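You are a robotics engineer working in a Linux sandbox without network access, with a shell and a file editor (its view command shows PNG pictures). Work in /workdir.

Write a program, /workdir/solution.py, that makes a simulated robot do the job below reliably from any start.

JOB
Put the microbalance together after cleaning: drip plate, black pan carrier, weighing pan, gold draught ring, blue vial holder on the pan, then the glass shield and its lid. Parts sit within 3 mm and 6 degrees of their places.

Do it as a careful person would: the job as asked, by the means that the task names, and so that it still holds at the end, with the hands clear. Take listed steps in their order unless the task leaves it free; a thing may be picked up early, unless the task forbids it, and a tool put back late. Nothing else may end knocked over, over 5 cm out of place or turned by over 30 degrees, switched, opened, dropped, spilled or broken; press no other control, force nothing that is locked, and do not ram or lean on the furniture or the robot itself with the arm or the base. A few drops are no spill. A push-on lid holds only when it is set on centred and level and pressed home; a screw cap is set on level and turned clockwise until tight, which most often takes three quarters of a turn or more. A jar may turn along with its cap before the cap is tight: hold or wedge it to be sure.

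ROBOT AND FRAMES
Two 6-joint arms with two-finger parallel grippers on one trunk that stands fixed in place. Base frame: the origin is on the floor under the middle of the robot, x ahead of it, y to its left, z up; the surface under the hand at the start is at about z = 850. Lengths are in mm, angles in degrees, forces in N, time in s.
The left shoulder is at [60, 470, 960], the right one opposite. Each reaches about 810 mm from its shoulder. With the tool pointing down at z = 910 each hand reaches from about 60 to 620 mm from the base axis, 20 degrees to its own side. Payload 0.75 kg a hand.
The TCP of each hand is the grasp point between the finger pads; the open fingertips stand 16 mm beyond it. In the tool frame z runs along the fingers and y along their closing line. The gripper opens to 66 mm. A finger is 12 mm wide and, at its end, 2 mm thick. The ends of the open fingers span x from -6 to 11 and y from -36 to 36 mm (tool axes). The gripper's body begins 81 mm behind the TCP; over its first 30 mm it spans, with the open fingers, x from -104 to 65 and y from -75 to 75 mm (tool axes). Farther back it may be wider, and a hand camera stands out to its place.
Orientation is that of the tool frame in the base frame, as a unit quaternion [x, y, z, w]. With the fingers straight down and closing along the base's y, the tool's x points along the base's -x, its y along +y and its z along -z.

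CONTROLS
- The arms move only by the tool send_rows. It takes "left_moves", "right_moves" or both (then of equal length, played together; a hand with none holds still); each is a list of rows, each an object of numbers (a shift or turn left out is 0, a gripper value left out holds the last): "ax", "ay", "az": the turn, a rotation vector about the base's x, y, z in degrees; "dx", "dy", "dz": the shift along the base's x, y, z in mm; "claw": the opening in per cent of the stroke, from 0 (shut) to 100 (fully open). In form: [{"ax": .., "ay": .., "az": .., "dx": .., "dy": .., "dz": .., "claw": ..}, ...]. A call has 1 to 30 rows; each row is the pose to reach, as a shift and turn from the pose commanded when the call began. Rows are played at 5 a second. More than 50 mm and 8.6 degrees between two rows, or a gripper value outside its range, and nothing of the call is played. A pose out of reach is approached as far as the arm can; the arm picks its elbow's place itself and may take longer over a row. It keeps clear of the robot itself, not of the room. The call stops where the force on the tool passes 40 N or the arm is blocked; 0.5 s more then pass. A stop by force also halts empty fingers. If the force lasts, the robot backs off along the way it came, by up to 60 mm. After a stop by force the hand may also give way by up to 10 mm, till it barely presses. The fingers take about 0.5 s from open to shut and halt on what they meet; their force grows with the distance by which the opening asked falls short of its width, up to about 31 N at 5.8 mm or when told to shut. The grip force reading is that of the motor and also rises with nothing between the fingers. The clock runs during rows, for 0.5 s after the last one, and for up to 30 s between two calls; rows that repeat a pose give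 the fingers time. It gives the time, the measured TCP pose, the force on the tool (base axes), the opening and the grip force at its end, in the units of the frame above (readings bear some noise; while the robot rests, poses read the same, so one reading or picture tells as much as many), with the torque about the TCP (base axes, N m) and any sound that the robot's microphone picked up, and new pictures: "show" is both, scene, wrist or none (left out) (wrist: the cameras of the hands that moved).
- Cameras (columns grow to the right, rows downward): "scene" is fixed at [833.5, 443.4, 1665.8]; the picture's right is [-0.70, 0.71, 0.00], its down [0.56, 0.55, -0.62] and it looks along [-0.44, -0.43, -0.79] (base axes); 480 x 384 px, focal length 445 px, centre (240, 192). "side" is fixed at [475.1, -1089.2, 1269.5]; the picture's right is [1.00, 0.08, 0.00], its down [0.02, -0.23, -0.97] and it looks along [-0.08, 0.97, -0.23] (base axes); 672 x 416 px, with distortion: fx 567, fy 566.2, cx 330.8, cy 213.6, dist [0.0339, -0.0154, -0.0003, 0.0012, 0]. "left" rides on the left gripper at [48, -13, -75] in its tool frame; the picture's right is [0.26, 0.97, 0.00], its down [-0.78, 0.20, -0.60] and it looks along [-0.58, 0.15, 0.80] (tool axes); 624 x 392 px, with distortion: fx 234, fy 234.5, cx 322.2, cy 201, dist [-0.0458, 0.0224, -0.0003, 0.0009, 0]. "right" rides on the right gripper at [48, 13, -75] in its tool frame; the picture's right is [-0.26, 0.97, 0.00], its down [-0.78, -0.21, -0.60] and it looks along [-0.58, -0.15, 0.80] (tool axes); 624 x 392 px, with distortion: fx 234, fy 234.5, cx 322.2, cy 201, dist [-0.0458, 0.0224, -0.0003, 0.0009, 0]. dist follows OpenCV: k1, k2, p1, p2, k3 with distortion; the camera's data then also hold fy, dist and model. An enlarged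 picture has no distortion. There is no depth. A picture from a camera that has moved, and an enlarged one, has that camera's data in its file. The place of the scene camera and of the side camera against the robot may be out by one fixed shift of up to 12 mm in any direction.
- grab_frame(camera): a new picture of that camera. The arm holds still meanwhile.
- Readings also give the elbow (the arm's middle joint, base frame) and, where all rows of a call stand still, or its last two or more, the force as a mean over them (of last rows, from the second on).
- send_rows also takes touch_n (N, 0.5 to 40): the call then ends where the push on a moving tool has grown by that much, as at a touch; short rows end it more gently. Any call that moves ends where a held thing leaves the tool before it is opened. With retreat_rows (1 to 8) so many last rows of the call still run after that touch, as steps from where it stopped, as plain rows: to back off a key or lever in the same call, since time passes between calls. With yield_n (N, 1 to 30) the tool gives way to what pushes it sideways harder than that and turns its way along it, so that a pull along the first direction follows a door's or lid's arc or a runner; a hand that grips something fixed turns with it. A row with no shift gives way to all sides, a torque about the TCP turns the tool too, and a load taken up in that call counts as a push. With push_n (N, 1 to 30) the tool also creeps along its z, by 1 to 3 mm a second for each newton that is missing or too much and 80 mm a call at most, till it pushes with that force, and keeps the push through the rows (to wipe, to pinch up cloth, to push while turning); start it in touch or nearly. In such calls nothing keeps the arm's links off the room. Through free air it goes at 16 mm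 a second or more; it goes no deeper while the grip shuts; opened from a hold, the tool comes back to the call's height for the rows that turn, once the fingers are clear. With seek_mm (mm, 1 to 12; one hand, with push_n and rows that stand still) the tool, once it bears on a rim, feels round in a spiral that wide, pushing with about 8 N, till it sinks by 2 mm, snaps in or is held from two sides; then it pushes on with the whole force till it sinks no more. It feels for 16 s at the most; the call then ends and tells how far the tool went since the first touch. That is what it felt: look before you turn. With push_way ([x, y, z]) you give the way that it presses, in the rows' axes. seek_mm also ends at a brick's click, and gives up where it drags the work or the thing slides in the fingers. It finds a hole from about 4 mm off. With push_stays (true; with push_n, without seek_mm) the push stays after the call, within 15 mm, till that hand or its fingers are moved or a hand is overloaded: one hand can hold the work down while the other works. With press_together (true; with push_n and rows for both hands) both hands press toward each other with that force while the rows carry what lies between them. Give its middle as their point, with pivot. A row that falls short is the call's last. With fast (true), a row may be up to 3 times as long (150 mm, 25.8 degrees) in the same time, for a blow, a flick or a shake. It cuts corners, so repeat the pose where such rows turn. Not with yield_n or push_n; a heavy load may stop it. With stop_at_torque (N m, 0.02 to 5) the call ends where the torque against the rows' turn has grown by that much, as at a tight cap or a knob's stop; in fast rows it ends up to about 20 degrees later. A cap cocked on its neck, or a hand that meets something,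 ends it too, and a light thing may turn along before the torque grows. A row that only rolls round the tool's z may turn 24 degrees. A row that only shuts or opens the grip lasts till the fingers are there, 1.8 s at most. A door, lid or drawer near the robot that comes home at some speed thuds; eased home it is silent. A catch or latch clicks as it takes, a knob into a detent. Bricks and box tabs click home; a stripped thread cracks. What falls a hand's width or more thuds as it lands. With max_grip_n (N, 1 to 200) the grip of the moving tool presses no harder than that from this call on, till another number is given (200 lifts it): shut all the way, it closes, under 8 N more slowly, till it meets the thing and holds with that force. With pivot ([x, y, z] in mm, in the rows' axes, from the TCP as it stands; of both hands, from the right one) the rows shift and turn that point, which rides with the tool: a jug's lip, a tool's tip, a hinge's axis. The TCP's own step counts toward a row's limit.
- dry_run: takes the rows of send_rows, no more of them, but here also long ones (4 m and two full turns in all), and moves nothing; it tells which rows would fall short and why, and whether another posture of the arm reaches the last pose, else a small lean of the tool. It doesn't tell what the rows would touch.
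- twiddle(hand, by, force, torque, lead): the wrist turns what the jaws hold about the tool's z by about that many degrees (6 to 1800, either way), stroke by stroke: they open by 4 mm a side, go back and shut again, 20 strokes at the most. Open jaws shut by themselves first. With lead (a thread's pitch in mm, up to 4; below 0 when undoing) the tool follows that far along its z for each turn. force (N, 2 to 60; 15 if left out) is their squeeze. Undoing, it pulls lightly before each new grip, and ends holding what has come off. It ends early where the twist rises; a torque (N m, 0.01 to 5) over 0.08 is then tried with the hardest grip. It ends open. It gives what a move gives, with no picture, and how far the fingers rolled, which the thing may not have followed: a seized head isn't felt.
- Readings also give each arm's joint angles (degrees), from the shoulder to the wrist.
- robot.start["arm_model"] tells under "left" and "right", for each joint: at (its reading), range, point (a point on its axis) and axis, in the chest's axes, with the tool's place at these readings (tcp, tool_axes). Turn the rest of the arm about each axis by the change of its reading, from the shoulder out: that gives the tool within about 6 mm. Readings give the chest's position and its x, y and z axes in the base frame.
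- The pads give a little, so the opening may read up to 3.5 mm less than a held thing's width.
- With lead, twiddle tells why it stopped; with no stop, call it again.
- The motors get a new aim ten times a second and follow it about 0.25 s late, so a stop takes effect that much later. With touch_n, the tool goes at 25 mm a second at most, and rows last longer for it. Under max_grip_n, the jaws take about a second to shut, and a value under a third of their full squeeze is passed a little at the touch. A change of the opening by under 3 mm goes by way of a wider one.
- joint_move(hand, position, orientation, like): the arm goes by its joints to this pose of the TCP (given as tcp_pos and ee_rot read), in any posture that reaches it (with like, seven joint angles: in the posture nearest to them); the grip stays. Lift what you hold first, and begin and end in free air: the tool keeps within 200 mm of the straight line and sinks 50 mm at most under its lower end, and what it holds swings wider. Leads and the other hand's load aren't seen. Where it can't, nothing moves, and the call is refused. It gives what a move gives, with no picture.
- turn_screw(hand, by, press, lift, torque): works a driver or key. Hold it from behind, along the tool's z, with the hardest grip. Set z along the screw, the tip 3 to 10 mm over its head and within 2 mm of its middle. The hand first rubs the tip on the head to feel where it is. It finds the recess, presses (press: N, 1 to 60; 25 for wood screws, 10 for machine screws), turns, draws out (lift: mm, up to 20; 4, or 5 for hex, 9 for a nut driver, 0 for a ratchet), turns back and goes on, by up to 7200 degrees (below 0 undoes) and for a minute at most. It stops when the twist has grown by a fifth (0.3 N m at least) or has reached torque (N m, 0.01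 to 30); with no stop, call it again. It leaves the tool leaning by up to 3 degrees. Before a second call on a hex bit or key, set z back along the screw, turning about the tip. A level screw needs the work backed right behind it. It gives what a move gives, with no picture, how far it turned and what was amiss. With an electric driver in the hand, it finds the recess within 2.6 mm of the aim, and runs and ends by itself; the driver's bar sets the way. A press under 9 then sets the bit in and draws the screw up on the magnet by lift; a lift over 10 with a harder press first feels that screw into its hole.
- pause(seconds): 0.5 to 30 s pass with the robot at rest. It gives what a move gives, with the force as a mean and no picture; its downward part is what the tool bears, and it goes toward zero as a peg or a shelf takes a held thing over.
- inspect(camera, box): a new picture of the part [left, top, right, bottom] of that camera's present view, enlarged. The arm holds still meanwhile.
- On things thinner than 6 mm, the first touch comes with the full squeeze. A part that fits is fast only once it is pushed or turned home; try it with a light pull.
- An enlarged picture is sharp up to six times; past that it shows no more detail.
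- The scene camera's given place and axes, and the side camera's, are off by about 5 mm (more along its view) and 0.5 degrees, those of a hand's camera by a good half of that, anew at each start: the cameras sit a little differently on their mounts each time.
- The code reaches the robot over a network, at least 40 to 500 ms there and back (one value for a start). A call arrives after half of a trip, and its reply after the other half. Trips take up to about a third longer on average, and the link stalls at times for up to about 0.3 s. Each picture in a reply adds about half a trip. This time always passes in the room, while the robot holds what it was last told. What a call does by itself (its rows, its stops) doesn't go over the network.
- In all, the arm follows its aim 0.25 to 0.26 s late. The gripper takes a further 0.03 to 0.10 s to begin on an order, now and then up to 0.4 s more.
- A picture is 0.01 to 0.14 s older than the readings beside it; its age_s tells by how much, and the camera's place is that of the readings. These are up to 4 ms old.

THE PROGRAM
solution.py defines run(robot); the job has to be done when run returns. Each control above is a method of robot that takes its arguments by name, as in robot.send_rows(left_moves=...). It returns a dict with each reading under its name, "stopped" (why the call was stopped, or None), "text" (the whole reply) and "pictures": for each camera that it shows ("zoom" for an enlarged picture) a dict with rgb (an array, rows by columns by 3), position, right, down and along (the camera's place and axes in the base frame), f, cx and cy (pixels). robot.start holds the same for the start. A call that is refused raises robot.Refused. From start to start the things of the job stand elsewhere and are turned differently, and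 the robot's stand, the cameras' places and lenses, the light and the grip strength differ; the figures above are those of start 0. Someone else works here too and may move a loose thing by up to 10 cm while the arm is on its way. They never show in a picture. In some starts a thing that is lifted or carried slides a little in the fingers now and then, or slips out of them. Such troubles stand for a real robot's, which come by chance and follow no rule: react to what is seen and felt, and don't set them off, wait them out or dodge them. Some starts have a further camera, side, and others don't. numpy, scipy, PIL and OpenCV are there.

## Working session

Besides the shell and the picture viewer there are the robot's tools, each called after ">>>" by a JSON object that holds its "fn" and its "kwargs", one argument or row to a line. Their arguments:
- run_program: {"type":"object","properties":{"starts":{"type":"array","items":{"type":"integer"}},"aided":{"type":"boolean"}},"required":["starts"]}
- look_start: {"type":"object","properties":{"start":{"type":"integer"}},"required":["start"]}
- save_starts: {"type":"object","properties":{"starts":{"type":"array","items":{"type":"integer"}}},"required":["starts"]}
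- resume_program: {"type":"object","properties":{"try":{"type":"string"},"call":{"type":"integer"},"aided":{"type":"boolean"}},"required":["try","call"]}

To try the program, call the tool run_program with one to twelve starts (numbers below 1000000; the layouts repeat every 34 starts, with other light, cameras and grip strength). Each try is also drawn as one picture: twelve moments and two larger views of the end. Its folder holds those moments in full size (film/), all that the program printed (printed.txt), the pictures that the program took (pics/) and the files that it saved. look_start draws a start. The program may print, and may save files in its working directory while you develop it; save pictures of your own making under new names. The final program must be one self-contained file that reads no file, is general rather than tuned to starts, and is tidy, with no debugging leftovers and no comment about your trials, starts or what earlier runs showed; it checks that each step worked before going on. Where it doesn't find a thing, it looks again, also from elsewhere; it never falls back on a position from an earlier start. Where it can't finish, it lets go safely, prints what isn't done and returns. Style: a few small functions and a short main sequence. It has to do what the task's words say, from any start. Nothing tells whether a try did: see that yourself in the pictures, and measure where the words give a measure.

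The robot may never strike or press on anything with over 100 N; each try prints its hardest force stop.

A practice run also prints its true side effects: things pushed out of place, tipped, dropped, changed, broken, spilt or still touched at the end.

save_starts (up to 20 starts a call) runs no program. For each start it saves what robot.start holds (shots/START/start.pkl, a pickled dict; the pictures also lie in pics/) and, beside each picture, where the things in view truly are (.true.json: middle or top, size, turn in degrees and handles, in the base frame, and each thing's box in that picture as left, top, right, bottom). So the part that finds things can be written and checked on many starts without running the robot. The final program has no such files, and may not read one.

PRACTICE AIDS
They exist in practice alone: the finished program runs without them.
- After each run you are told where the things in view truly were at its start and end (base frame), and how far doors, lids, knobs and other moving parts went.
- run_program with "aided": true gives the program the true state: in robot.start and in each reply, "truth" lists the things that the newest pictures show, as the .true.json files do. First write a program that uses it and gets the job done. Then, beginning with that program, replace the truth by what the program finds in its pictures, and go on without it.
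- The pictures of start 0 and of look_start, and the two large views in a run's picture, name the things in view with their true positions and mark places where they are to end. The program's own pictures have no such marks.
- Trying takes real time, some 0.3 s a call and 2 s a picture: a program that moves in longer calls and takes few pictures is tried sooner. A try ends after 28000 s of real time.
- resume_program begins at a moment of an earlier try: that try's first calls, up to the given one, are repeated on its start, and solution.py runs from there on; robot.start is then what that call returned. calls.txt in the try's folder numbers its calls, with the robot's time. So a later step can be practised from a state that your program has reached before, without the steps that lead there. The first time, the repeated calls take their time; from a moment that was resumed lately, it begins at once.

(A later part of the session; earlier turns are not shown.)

View /workdir/view/a.png

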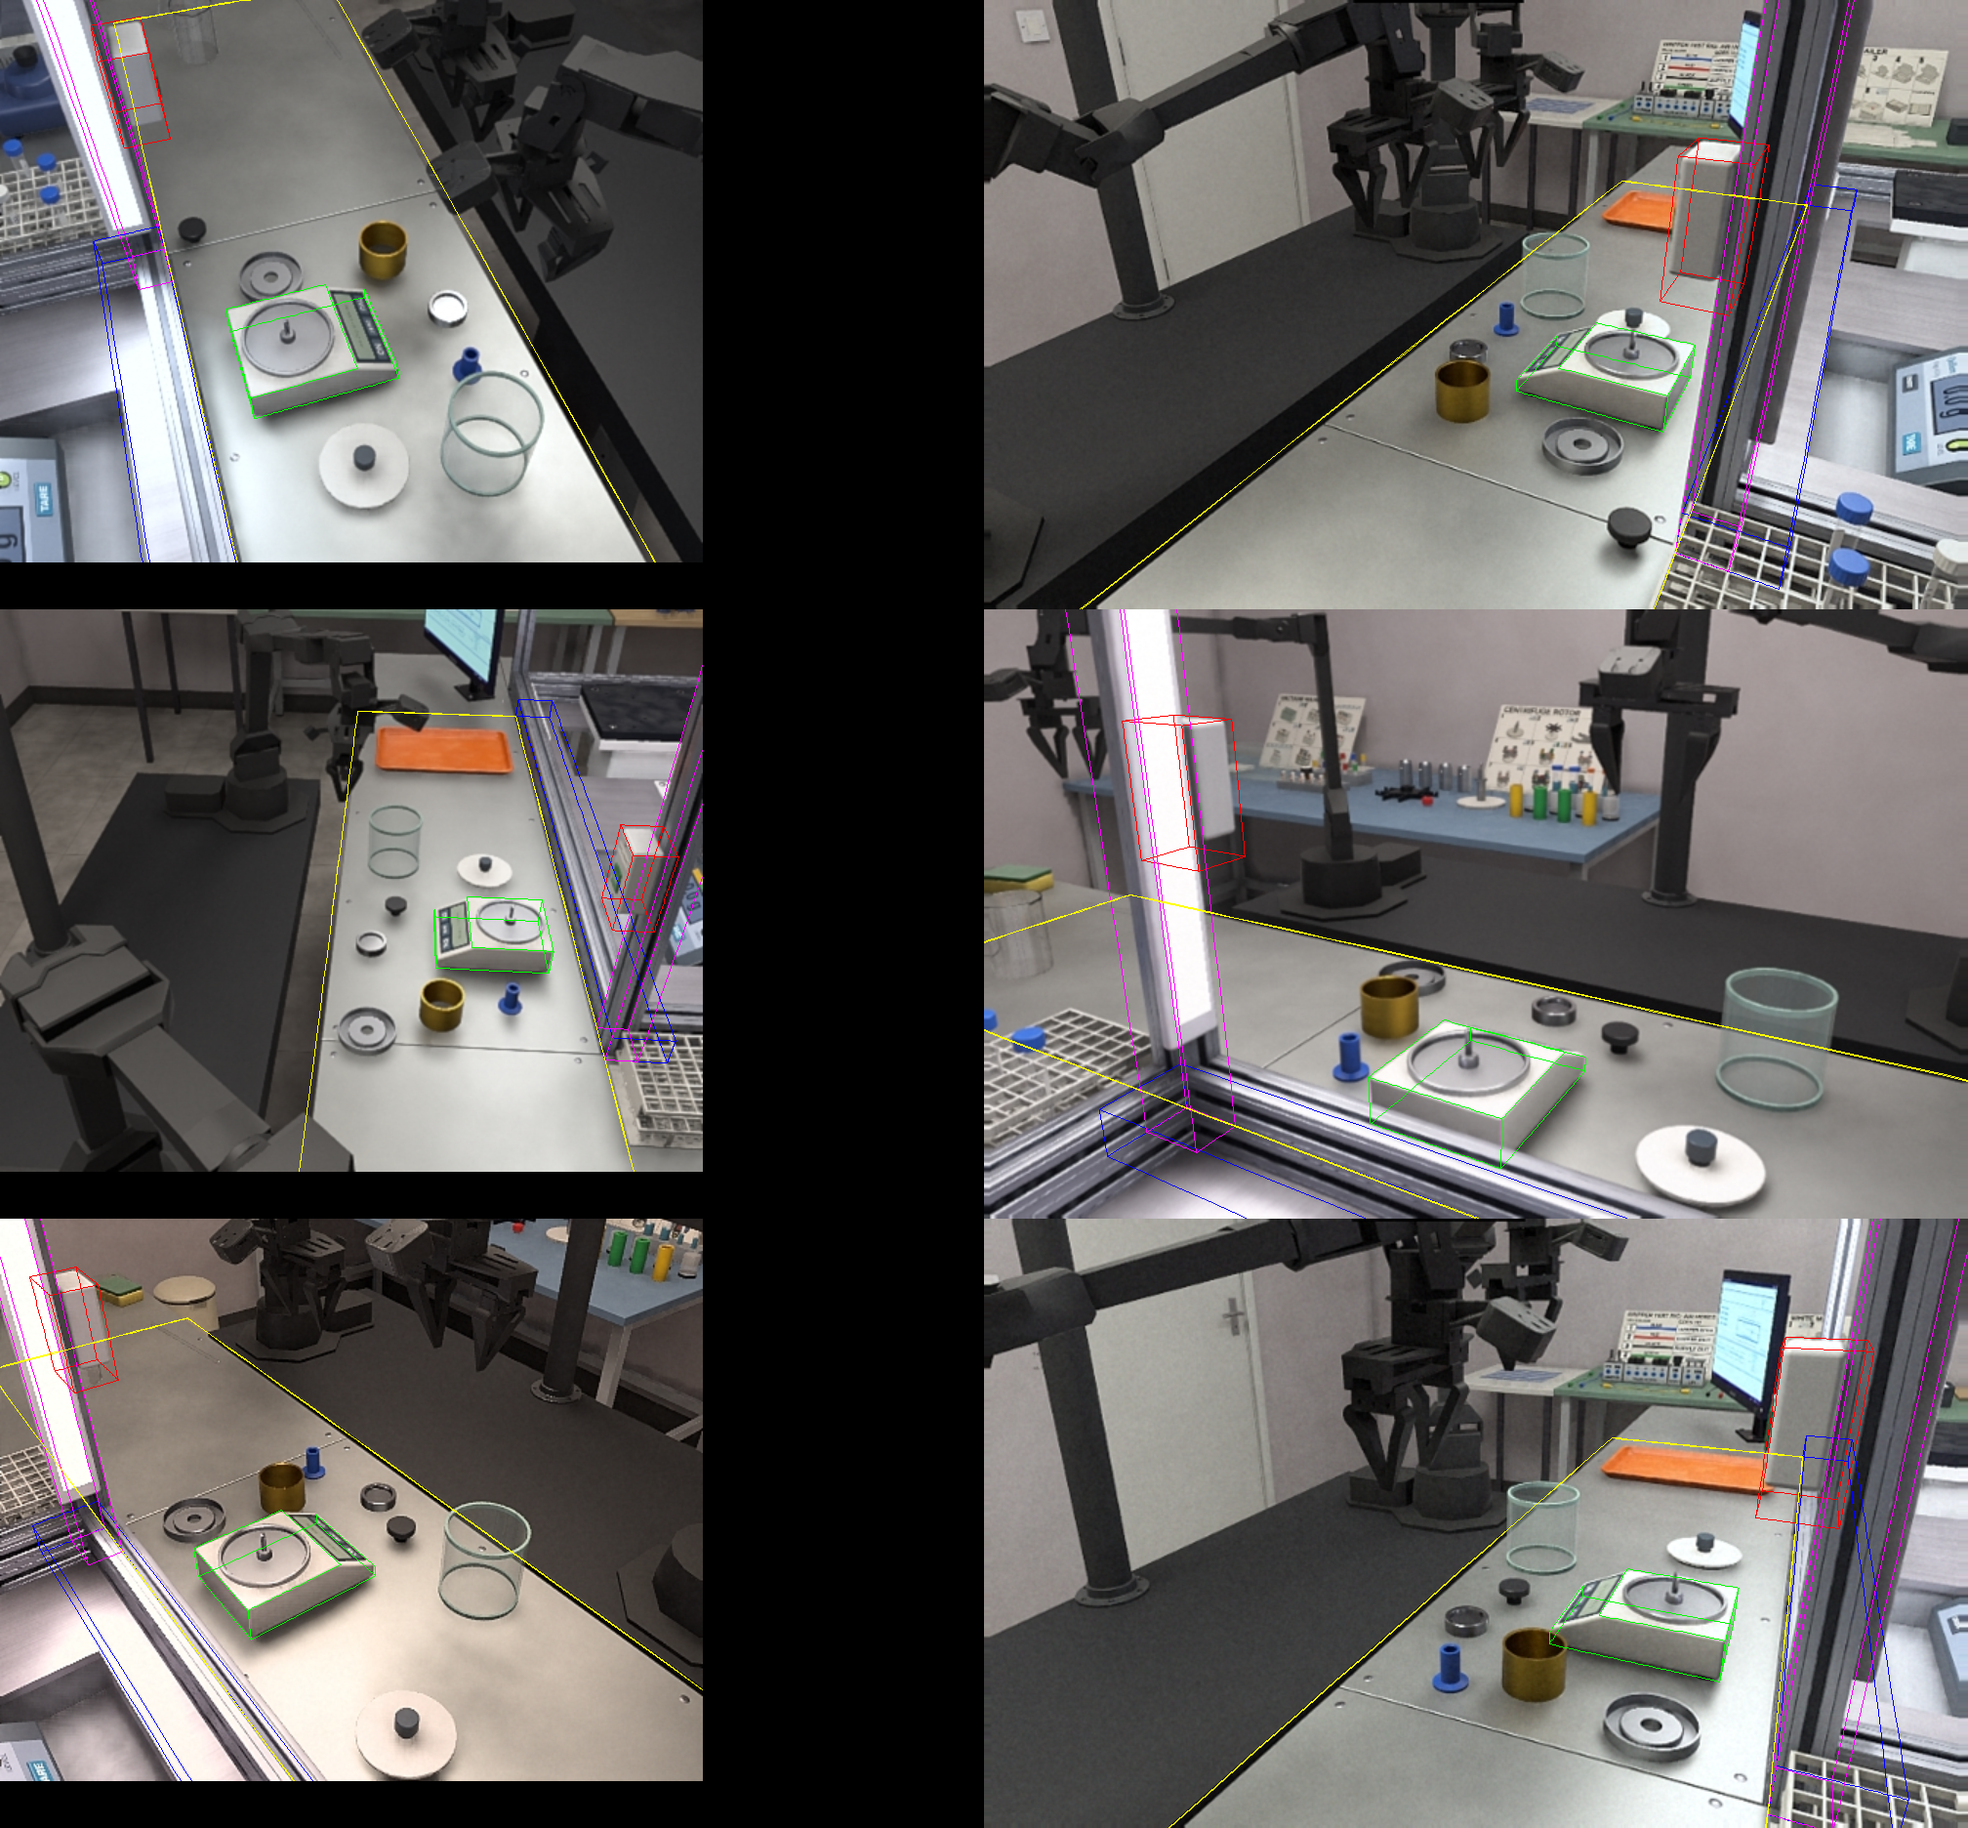

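```bash
cd /workdir && ls -la . dev tools runs && cat dev/vis.py
```

```text
.:
total 48
drwxr-xr-x  9 agent agent 4096 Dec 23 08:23 .
drwxr-xr-x 22 root  root  4096 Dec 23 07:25 ..
drwxr-xr-x  2 agent agent 4096 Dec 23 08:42 dev
drwxr-xr-x  2 agent agent 4096 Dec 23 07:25 pics
drwxr-xr-x 12 agent agent 4096 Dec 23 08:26 runs
drwxr-xr-x 42 agent agent 4096 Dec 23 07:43 shots
-rw-r--r--  1 agent agent 4879 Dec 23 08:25 solution.py
drwxr-xr-x  3 agent agent 4096 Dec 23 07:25 start0
drwxr-xr-x  2 agent agent 4096 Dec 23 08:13 tools
drwxr-xr-x  2 agent agent 4096 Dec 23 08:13 view

dev:
total 550540
drwxr-xr-x 2 agent agent      4096 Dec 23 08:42 .
drwxr-xr-x 9 agent agent      4096 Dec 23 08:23 ..
-rw-r--r-- 1 agent agent       659 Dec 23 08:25 a1.py
-rw-r--r-- 1 agent agent       655 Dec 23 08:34 a2.py
-rw-r--r-- 1 agent agent      1381 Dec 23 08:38 a3.py
-rw-r--r-- 1 agent agent 563659803 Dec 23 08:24 bundle.pkl
-rw-r--r-- 1 agent agent       962 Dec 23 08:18 e1.py
-rw-r--r-- 1 agent agent       523 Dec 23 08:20 e2.py
-rw-r--r-- 1 agent agent      1256 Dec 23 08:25 e3.py
-rw-r--r-- 1 agent agent      1589 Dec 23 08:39 f1.py
-rw-r--r-- 1 agent agent      3354 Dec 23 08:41 f2.py
-rw-r--r-- 1 agent agent       413 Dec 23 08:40 f3.py
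-rw-r--r-- 1 agent agent       613 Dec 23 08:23 g1.py
-rw-r--r-- 1 agent agent      3478 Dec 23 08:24 g2.py
-rw-r--r-- 1 agent agent       742 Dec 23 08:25 geo.py
-rw-r--r-- 1 agent agent      1581 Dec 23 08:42 h1.py
-rw-r--r-- 1 agent agent      1281 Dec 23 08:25 kin.py
-rw-r--r-- 1 agent agent      1168 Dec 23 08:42 o1.py
-rw-r--r-- 1 agent agent      8711 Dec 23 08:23 vis.py
-rw-r--r-- 1 agent agent      2342 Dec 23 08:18 xlib.py

runs:
total 48
drwxr-xr-x 12 agent agent 4096 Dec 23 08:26 .
drwxr-xr-x  9 agent agent 4096 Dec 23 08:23 ..
drwxr-xr-x  4 agent agent 4096 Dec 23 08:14 003_start5
drwxr-xr-x  4 agent agent 4096 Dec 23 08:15 004_start5
drwxr-xr-x  4 agent agent 4096 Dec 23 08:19 005_start5
drwxr-xr-x  4 agent agent 4096 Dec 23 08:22 006_start17
drwxr-xr-x  4 agent agent 4096 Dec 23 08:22 006_start2
drwxr-xr-x  4 agent agent 4096 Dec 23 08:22 006_start26
drwxr-xr-x  4 agent agent 4096 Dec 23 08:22 006_start32
drwxr-xr-x  4 agent agent 4096 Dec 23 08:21 006_start5
drwxr-xr-x  4 agent agent 4096 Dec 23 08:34 007_start17
drwxr-xr-x  4 agent agent 4096 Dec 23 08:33 007_start5

tools:
total 16
drwxr-xr-x 2 agent agent 4096 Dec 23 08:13 .
drwxr-xr-x 9 agent agent 4096 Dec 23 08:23 ..
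-rw-r--r-- 1 agent agent  693 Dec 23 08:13 mont.py
-rw-r--r-- 1 agent agent 1162 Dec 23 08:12 table.py
import numpy as np, cv2
from scipy.spatial import ConvexHull
from scipy.spatial.transform import Rotation as Rot

def pose(p=(0,0,0), R=np.eye(3)):
    T=np.eye(4); T[:3,:3]=R; T[:3,3]=p; return T
def apply(T,X): return np.asarray(X,float)@T[:3,:3].T+T[:3,3]
inv=np.linalg.inv
def unit(v): return v/(np.linalg.norm(v,axis=-1,keepdims=True)+1e-12)
def twist(w,v,pivot):
    R=Rot.from_rotvec(w).as_matrix(); return pose(pivot+v-R@pivot,R)

class Frame:
    def __init__(s,T,parent=None):
        s.parent=parent; s.local=np.array(T,float)
    @property
    def T(s): return s.local if s.parent is None else s.parent.T@s.local
    def put(s,T): s.local=T if s.parent is None else inv(s.parent.T)@T
    def rides_on(s,other): return s is other or (s.parent is not None and s.parent.rides_on(other))

class Body(Frame):
    def __init__(s,name,T,outlines=(),hulls=(),lines=(),walls=(),parent=None):
        Frame.__init__(s,T,parent); s.name=name
        s.outlines=[np.array(o,float) for o in outlines]
        s.hulls=[np.unique(ConvexHull(h).equations.round(6),axis=0) for h in hulls]
        s.lines=np.array(lines,float).reshape(-1,2,3); s.walls=walls
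    def edges(s,eye,step):
        """points, tangents, ids in the local frame"""
        P,D,I=[],[],[]
        phi0=np.arctan2(eye[1],eye[0]); rho=np.hypot(eye[0],eye[1])
        def seg(a,b,ident):
            n=max(1,int(np.linalg.norm(b-a)/step)); t=(np.arange(n)[:,None]+.5)/n
            P.append(a+t*(b-a)); D.append(np.tile(unit(b-a),(n,1))); I.append(np.tile(ident,(n,1)))
        for k,o in enumerate(s.outlines):
            d=unit(np.roll(o,-1,0)-o); nrm=np.c_[d[:,1],-d[:,0]]
            vn=unit(nrm+np.roll(nrm,1,0)); o2=o+0.03*vn
            for j,(r,z) in enumerate(o2):
                if o[j,0]>0:
                    a=np.arange(0,2*np.pi,2*np.pi/max(12,int(2*np.pi*r/step)))
                    P.append(np.c_[r*np.cos(a),r*np.sin(a),z+0*a]); D.append(np.c_[-np.sin(a),np.cos(a),0*a]); I.append(np.tile([k,j,0],(len(a),1)))
                r2,z2=o2[(j+1)%len(o)]
                if nrm[j,0]>0.99 and abs(z2-z)>2.5 and rho>r:
                    for sg in (-1,1):
                        a=phi0+sg*np.arccos(r/rho); u=np.array([np.cos(a),np.sin(a)])
                        seg(np.r_[(r+.02)*u,z],np.r_[(r2+.02)*u,z2],[k,j,1])
        for j,(a,b) in enumerate(s.lines): seg(a,b,[-1,j,2])
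        return np.vstack(P),np.vstack(D),np.vstack(I)
    def hides(s,X,eye):
        Ti=inv(s.T); X=apply(Ti,X); d=apply(Ti,eye)-X; hid=np.zeros(len(X),bool)
        for H in s.hulls:
            num=-(X@H[:,:3].T+H[:,3]); den=d@H[:,:3].T; t=num/np.where(abs(den)<1e-9,1e-9,den)
            hid|=np.where(den<0,t,0).max(1).clip(0)<np.where(den>=0,t,1).min(1).clip(None,1)
        a=(d[:,:2]**2).sum(1)[:,None]; b=(X[:,:2]*d[:,:2]).sum(1)[:,None]; c=(X[:,:2]**2).sum(1)[:,None]
        dz=np.where(abs(d[:,2:])<1e-9,1e-9,d[:,2:])
        for o in s.outlines:
            (r0,z0),(r1,z1)=o.T,np.roll(o,-1,0).T
            z1=np.where(z1==z0,z0+1e-6,z1)
            t0=(z0-X[:,2:])/dz; t1=(z1-X[:,2:])/dz; dt=t1-t0; dr=r1-r0
            A=a*dt*dt-dr*dr; B=(a*t0+b)*dt-r0*dr; C=a*t0*t0+2*b*t0+c-r0*r0
            disc=B*B-A*C; sq=np.sqrt(disc.clip(0)); A=np.where(abs(A)<1e-12,1e-12,A)
            for u in ((-B-sq)/A,(-B+sq)/A):
                t=t0+u*dt; hid|=((disc>0)&(u>=0)&(u<=1)&(t>0)&(t<1)).any(1)
        return hid

def cam_pose(pic):
    u,_,vt=np.linalg.svd(np.c_[pic['right'],pic['down'],pic['along']])
    return pose(pic['position'],u@vt)
class View:
    def __init__(s,pic,cam):
        s.cam=cam; rgb=pic['rgb']; s.f=pic['f']; s.c=np.array([pic['cx'],pic['cy']])-.5
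        if 'dist' in pic:
            K=np.array([[s.f,0,s.c[0]],[0,pic['fy'],s.c[1]],[0,0,1]]); K2=K.copy(); K2[1,1]=s.f
            m=cv2.initUndistortRectifyMap(K,np.array(pic['dist'],float),None,K2,rgb.shape[1::-1],cv2.CV_32FC1)
            rgb=cv2.remap(rgb,*m,cv2.INTER_CUBIC,borderMode=cv2.BORDER_REPLICATE)
        s.rgb=rgb; s.size=np.array(rgb.shape[1::-1])
        g=cv2.GaussianBlur(np.sqrt(rgb.astype(np.float32)+10)*22,(0,0),0.8)
        s.gx,s.gy=cv2.Scharr(g,-1,1,0)/32,cv2.Scharr(g,-1,0,1)/32
        s.noise=max(0.3,float(np.percentile(np.sqrt((s.gx**2+s.gy**2).mean(2)),30)))
    def project(s,X):
        Y=apply(inv(s.cam.T),X); z=Y[...,2].clip(1)
        return s.c+s.f*Y[...,:2]/z[...,None],z
    def sample(s,bodies,solids,px=5):
        T=s.cam.T; eye=T[:3,3]; out=[]
        for b in bodies:
            Tb=b.T; step=max(0.7,px*np.linalg.norm(Tb[:3,3]-eye)/s.f)
            P,D,I=b.edges(apply(inv(Tb),eye),step)
            X=apply(Tb,P); D=D@Tb[:3,:3].T; uv,z=s.project(X)
            ok=(z>10)&(uv>2).all(1)&(uv<s.size-3).all(1)
            for o in solids:
                if ok.any(): ok[ok]=~o.hides(X[ok],eye)
            X,D,I,uv,z=X[ok],D[ok],I[ok],uv[ok],z[ok]
            m=np.cross(X-eye,D)@T[:3,:3]; m/=np.linalg.norm(m[:,:2],axis=1,keepdims=True)+1e-12
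            out.append(dict(body=b,view=s,X=X,uv=uv,n=m[:,:2],g=(m@T[:3,:3].T)*(s.f/z)[:,None],I=I))
        return out
    def peaks(s,uv,n,reach):
        t=np.arange(-reach-1,reach+2,dtype=np.float32)
        mx=(uv[:,:1]+n[:,:1]*t).astype(np.float32); my=(uv[:,1:]+n[:,1:]*t).astype(np.float32)
        gx,gy=(cv2.remap(g,mx,my,cv2.INTER_LINEAR) for g in (s.gx,s.gy))
        nx,ny=n[:,0,None,None].astype(np.float32),n[:,1,None,None].astype(np.float32)
        a=np.sqrt(((gx*nx+gy*ny)**2).mean(2)); b=np.sqrt(((gx*ny-gy*nx)**2).mean(2))
        l,c,r=a[:,:-2],a[:,1:-1],a[:,2:]
        e=(c-1.5*b[:,1:-1]-s.noise).clip(0); w=e/(e+3*s.noise)*((c>l)&(c>=r))
        d=t[1:-1]+np.where(w>0,.5*(l-r)/np.minimum(l-2*c+r,-1e-6),0)
        return d,w

def draw(view,bodies,solids,scale=1,col=(0,255,0),im=None):
    if im is None: im=cv2.resize(view.rgb[:,:,::-1],None,fx=scale,fy=scale,interpolation=cv2.INTER_CUBIC)
    for S in view.sample(bodies,solids,6):
        for p in S['uv']:
            cv2.circle(im,tuple(int(round(v)) for v in ((p+.5)*scale-.5)*16),12,col,-1,cv2.LINE_AA,4)
    return im

def basis(shift=0,lift=None,tilt=0,yaw=None):
    lift=shift if lift is None else lift; yaw=tilt if yaw is None else yaw
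    sg=np.r_[np.radians([tilt,tilt,yaw]),shift,shift,lift]
    return np.diag(sg)[:,sg>0]

def jac(S,free):
    cols=[]
    for fr,B,pivot in free:
        sign=int(S['body'].rides_on(fr))-int(S['view'].cam.rides_on(fr))
        cols.append(sign*np.c_[np.cross(S['X']-pivot,S['g']),S['g']]@B)
    return np.hstack(cols)

RNG=np.random.default_rng(0)
def table(d,w,reach,sig):
    """best peak for each offset: its weight and place"""
    K=min(10,w.shape[1]); idx=np.argpartition(-w,K-1,axis=1)[:,:K]
    d=np.take_along_axis(d,idx,1); w=np.take_along_axis(w,idx,1)
    t=np.arange(-reach,reach+.1,.5,dtype=np.float32)
    e=w[:,None,:]*np.exp(-.5*((t[None,:,None]-d[:,None,:])/sig)**2)
    k=e.argmax(2); W=e.max(2); W[:,[0,-1]]=0
    return W,np.take_along_axis(d,k,1)

def fit(views,bodies,solids,free,stages=((20,120),(8,60),(4,1),(3,1)),px=5,gain=0.15,verbose=False):
    free=[(fr,B,np.array(p,float)) for fr,B,p in free]
    k=sum(B.shape[1] for _,B,_ in free); total=np.zeros(k)
    for reach,count in stages:
        SS=[S for v in views for S in v.sample(bodies,solids,px) if len(S['X'])]
        if not SS: return 0,np.eye(k),[]
        J=np.vstack([jac(S,free) for S in SS]).astype(np.float32); N=len(J)
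        d,w=map(np.vstack,zip(*[S['view'].peaks(S['uv'],S['n'],reach) for S in SS]))
        JJ=J.T@J; rows=np.arange(N)
        def spread(n,px): 
            return RNG.standard_normal((n,k))@np.linalg.cholesky(inv(np.eye(k)+JJ/N*min(k,6)/px**2)).T
        x=spread(count,reach/1.5); x[0]=0
        for sig in np.geomspace(max(reach/6,1),0.8,4 if count>1 else 2):
            W,D=table(d,w,reach,sig)
            for it in range(4):
                off=x.astype(np.float32)@J.T; i=np.rint((off+reach)*2).astype(int).clip(0,4*reach)
                ww=W[rows,i]; score=gain*ww.sum(1)-.5*((x+total)**2).sum(1)
                Hm=np.eye(k)+gain/sig**2*((ww[:,None,:]*J.T)@J)
                x=x+np.linalg.solve(Hm,(gain/sig**2*(ww*(D[rows,i]-off))@J-(x+total))[...,None])[...,0]
            order=np.argsort(-score); best=order[0]; cov=inv(Hm[best]); wb=ww[best]; xb=x[best]
            if count>1:
                keep=x[order[:count//6]]; x=np.vstack([keep,np.repeat(keep,2,0)+spread(2*len(keep),3*sig)])
        total+=xb; j=0
        for fr,B,pivot in free:
            t=B@xb[j:j+B.shape[1]]; j+=B.shape[1]; fr.put(twist(t[:3],t[3:],pivot)@fr.T)
        if verbose: print(reach,N,round(float(wb.mean()),3),total.round(2))
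    j=0
    for S in SS:
        S['w']=wb[j:j+len(S['X'])]; j+=len(S['X'])
    return float(wb.mean()),cov,SS
```

```bash
cd /workdir && cat dev/geo.py dev/kin.py dev/xlib.py dev/e3.py tools/table.py tools/mont.py
```

```text
GEO={
'drip plate':[[(9.5,0),(42,0),(42,14),(40,14),(40,2.5),(27.8,2.5),(27.8,7),(26.5,8.5),(9.5,8.5)]],
'pan carrier':[[(0,0),(9,0),(9,15),(19,15),(19,23),(18,24),(0,24)]],
'weighing pan':[[(0,0),(25,0),(25,14),(24,15),(20,15),(19,13.5),(19,11),(0,11)]],
'draught ring':[[(28.5,0),(31.5,0),(31.5,46),(29.5,46),(28.5,45)]],
'vial holder':[[(0,0),(18,0),(18,4),(10,4),(10,40),(7.5,40),(6.5,39),(6.5,6),(0,6)]],
'glass shield':[[(44.8,0),(48.2,0),(48.2,6),(44.8,6)],[(44.8,94),(48.2,94),(48.2,100),(44.8,100)]],
'shield lid':[[(0,0),(40,0),(40,7),(50,7),(50,10),(49,11),(9,11),(9,18),(12,18),(12,32),(11,33),(0,33)]],
'microbalance':[[(0,51),(53,51),(53,59),(50.2,59),(48.7,57.5),(48.7,52),(9,52),(9,61),(7,63),(3,63),(3,85),(2,86),(0,86)]],
}
import numpy as np
from scipy.spatial.transform import Rotation as Rot
class Kin:
    def __init__(s,start,h):
        m=start['arm_model'][h]; u=[0,1,3,4,5,6]; s.u=u
        s.at=np.array(m['at'])[u]; s.pt=np.array(m['point'])[u]+start['chest position']; s.ax=np.array(m['axis'])[u]
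        s.ax/=np.linalg.norm(s.ax,axis=1,keepdims=True)
        s.T0=np.eye(4); s.T0[:3,3]=np.array(m['tcp'])+start['chest position']; s.T0[:3,:3]=Rot.from_matrix(np.array(m['tool_axes']).T).as_matrix()
    def fk(s,q):
        T=np.eye(4); P=[];A=[]
        for p,a,d in zip(s.pt,s.ax,np.radians(q-s.at)):
            P.append(T[:3,:3]@p+T[:3,3]); A.append(T[:3,:3]@a)
            R=Rot.from_rotvec(a*d).as_matrix(); M=np.eye(4); M[:3,:3]=R; M[:3,3]=p-R@p; T=T@M
        T=T@s.T0; P,A=np.array(P),np.array(A)
        return T,np.c_[np.cross(A,T[:3,3]-P)*np.pi/180,A].T
    def ik(s,T,q):
        q=np.array(q,float)
        for i in range(8):
            F,J=s.fk(q); e=np.r_[T[:3,3]-F[:3,3],Rot.from_matrix(T[:3,:3]@F[:3,:3].T).as_rotvec(degrees=True)]
            q=q+np.linalg.solve(J,e)
        return q
def readT(r,h):
    T=np.eye(4); T[:3,3]=r[h+'_tcp_pos']; T[:3,:3]=Rot.from_quat(r[h+'_ee_rot']).as_matrix(); return T
def readq(r,h): return np.array(r[h+'_joint angles'])[[0,1,3,4,5,6]]
import numpy as np, pickle, time
from scipy.spatial.transform import Rotation as Rot
LOG=[]
def proj(p,X):
    d=np.asarray(X,float)-p['position']; z=d@p['along']
    return np.array([p['cx']+p['f']*(d@p['right'])/z, p['cy']+p['f']*(d@p['down'])/z]), z
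def toolR(az,tilt):
    return (Rot.from_euler('z',az,degrees=True)*Rot.from_euler('y',180-tilt,degrees=True))
class X:
    def __init__(s,robot):
        s.robot=robot; s.r=robot.start; s.T={t['name']:t for t in robot.start.get('truth',[])}
        LOG.append(('start',robot.start))
    def pose(s,h): return np.array(s.r[h+'_tcp_pos']),Rot.from_quat(s.r[h+'_ee_rot'])
    def rows(s,h,rows,tag='',**k):
        s.r=s.robot.send_rows(**{h+'_moves':rows},**k); LOG.append(('rows',h,rows,k,s.r,tag))
        if s.r['stopped']: print('STOPPED',s.r['stopped'])
        return s.r
    def shift(s,h,d,rv=(0,0,0),claw=None,step=30,hold=0,tag='',**k):
        d=np.array(d,float); rv=np.array(rv,float)
        n=int(max(1,np.ceil(max(np.linalg.norm(d)/step,np.linalg.norm(rv)/6))))
        rows=[]
        for i in list(range(1,n+1))+[n]*hold:
            r=dict(zip(['dx','dy','dz','ax','ay','az'],map(float,np.r_[d,rv]*i/n)))
            if claw is not None: r['claw']=claw
            rows.append(r)
        return s.rows(h,rows,tag,**k)
    def err(s,h,P,R):
        p,r=s.pose(h); return np.array(P)-p,(R*r.inv()).as_rotvec(degrees=True)
    def goto(s,h,P,R,n=1,verbose=True,**k):
        for i in range(n):
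            s.shift(h,*s.err(h,P,R),**k)
            e=s.err(h,P,R)
            if verbose: print(h,'err',e[0].round(1),e[1].round(2),'F',s.r[h+'_wrist_force'],'t',s.r['time_s'])
    def zoom(s,cam,Xw,half,tag=''):
        p=s.robot.start['pictures'][cam]; H,W=p['rgb'].shape[:2]
        c,z=proj(p,Xw); h=half*p['f']/z; w=h*W/H
        return s.box(cam,[max(0,int(c[0]-w)),max(0,int(c[1]-h)),min(W,int(c[0]+w)),min(H,int(c[1]+h))],tag)
    def box(s,cam,box,tag=''):
        r=s.robot.inspect(camera=cam,box=box); LOG.append(('pic',cam,r['pictures']['zoom'],{k:v for k,v in s.r.items() if k!='pictures'},tag,r.get('truth'))); return r
    def frame(s,cam,tag=''):
        r=s.robot.grab_frame(camera=cam); LOG.append(('pic',cam,r['pictures'][cam],{k:v for k,v in s.r.items() if k!='pictures'},tag,r.get('truth'))); return r
    def save(s): pickle.dump(LOG,open('log.pkl','wb'))
def sendq(x,h,K,qs,tag='',**k):
    C0=K.fk(x.qc)[0]; rows=[]
    for q in qs:
        C=K.fk(q)[0]
        rows.append(dict(zip(['dx','dy','dz','ax','ay','az'],map(float,np.r_[C[:3,3]-C0[:3,3],Rot.from_matrix(C[:3,:3]@C0[:3,:3].T).as_rotvec(degrees=True)]))))
    x.qc=np.array(qs[-1]); x.rows(h,rows,(tag,x.qc.copy()),**k)
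def run(robot):
    x=X(robot); h='left'; K=Kin(robot.start,h); x.qc=K.at.copy()
    b=np.array(x.T['microbalance']['centre'])+[28,0,0]
    az=np.degrees(np.arctan2(b[1]-470,b[0]-60))
    T=np.eye(4); T[:3,:3]=toolR(az,30).as_matrix(); T[:3,3]=[b[0]-8,b[1]+6,985.]
    q0=K.ik(T,np.array([-az,15,88,0,46,0.]))
    qs=list(np.linspace(x.qc,q0,16)[1:]); sendq(x,h,K,qs,'go')
    for i in range(4): sendq(x,h,K,[q0]*(1 if i<3 else 20),'wait')
    for j in range(6):
        st=[.2,.2,.15,.3,.25,.4][j]
        for n,i in enumerate(list(range(1,11))+list(range(9,-11,-1))+list(range(-9,1))):
            q=q0.copy(); q[j]+=st*i; sendq(x,h,K,[q,q],f'j{j}')
            if n%4==1 or i in (8,-8) and 0: x.box(h,[117,0,507,245],f'j{j}')
        sendq(x,h,K,[q0]*25,'wait')
    for c in [100,75,50,25,0]:
        x.shift(h,[0,0,0],claw=c,hold=2)
        x.box(h,[0,0,624,392],f'claw{c}'); x.box(h,[214,100,438,240],f'claw{c}')
    x.save()
import json,glob,pickle
for s in range(40):
    T={}
    for f in glob.glob(f'shots/{s}/pics/*.true.json'):
        for t in json.load(open(f))['things']:
            T[t['name']]=t
    st=pickle.load(open(f'shots/{s}/start.pkl','rb'))
    print(s,[round(x) for x in st['pictures']['scene']['position']], [round(x) for x in st['pictures']['side']['position']] if 'side' in st['pictures'] else None, st['left_tcp_pos'], st['right_tcp_pos'], st['arm_model']['left']['point'][1])
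    print('   ',' | '.join(f"{n.split()[-1][:5]} {T[n]['centre'][0]:.0f},{T[n]['centre'][1]:.0f}"+(f" yaw{T[n]['yaw']:.0f} z{T[n]['foot_top_z']}" if n=='microbalance' else '') for n in ['microbalance','drip plate','pan carrier','weighing pan','draught ring','vial holder','glass shield','shield lid'] if n in T), [n for n in T if n not in ['microbalance','drip plate','pan carrier','weighing pan','draught ring','vial holder','glass shield','shield lid','cell light button']])
    if s in range(40): print('   ',[ (T[n]['size'][0],T[n]['size'][2]) for n in ['microbalance','drip plate','pan carrier','weighing pan','draught ring','vial holder','glass shield','shield lid'] if n in T])
import sys,cv2,numpy as np
def mont(ims,cols,scale=1):
    h=max(i.shape[0] for i in ims);w=max(i.shape[1] for i in ims)
    rows=(len(ims)+cols-1)//cols
    M=np.zeros((rows*h,cols*w,3),np.uint8)
    for k,i in enumerate(ims):
        M[k//cols*h:k//cols*h+i.shape[0],k%cols*w:k%cols*w+i.shape[1]]=i
    if scale!=1: M=cv2.resize(M,None,fx=scale,fy=scale,interpolation=cv2.INTER_AREA if scale<1 else cv2.INTER_CUBIC)
    return M
if __name__=='__main__':
    out,cols,scale=sys.argv[1],int(sys.argv[2]),float(sys.argv[3])
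    ims=[]
    for f in sys.argv[4:]:
        i=cv2.imread(f); cv2.putText(i,f[-34:],(3,12),0,0.4,(0,255,255),1); ims.append(i)
    cv2.imwrite(out,mont(ims,cols,scale))
```

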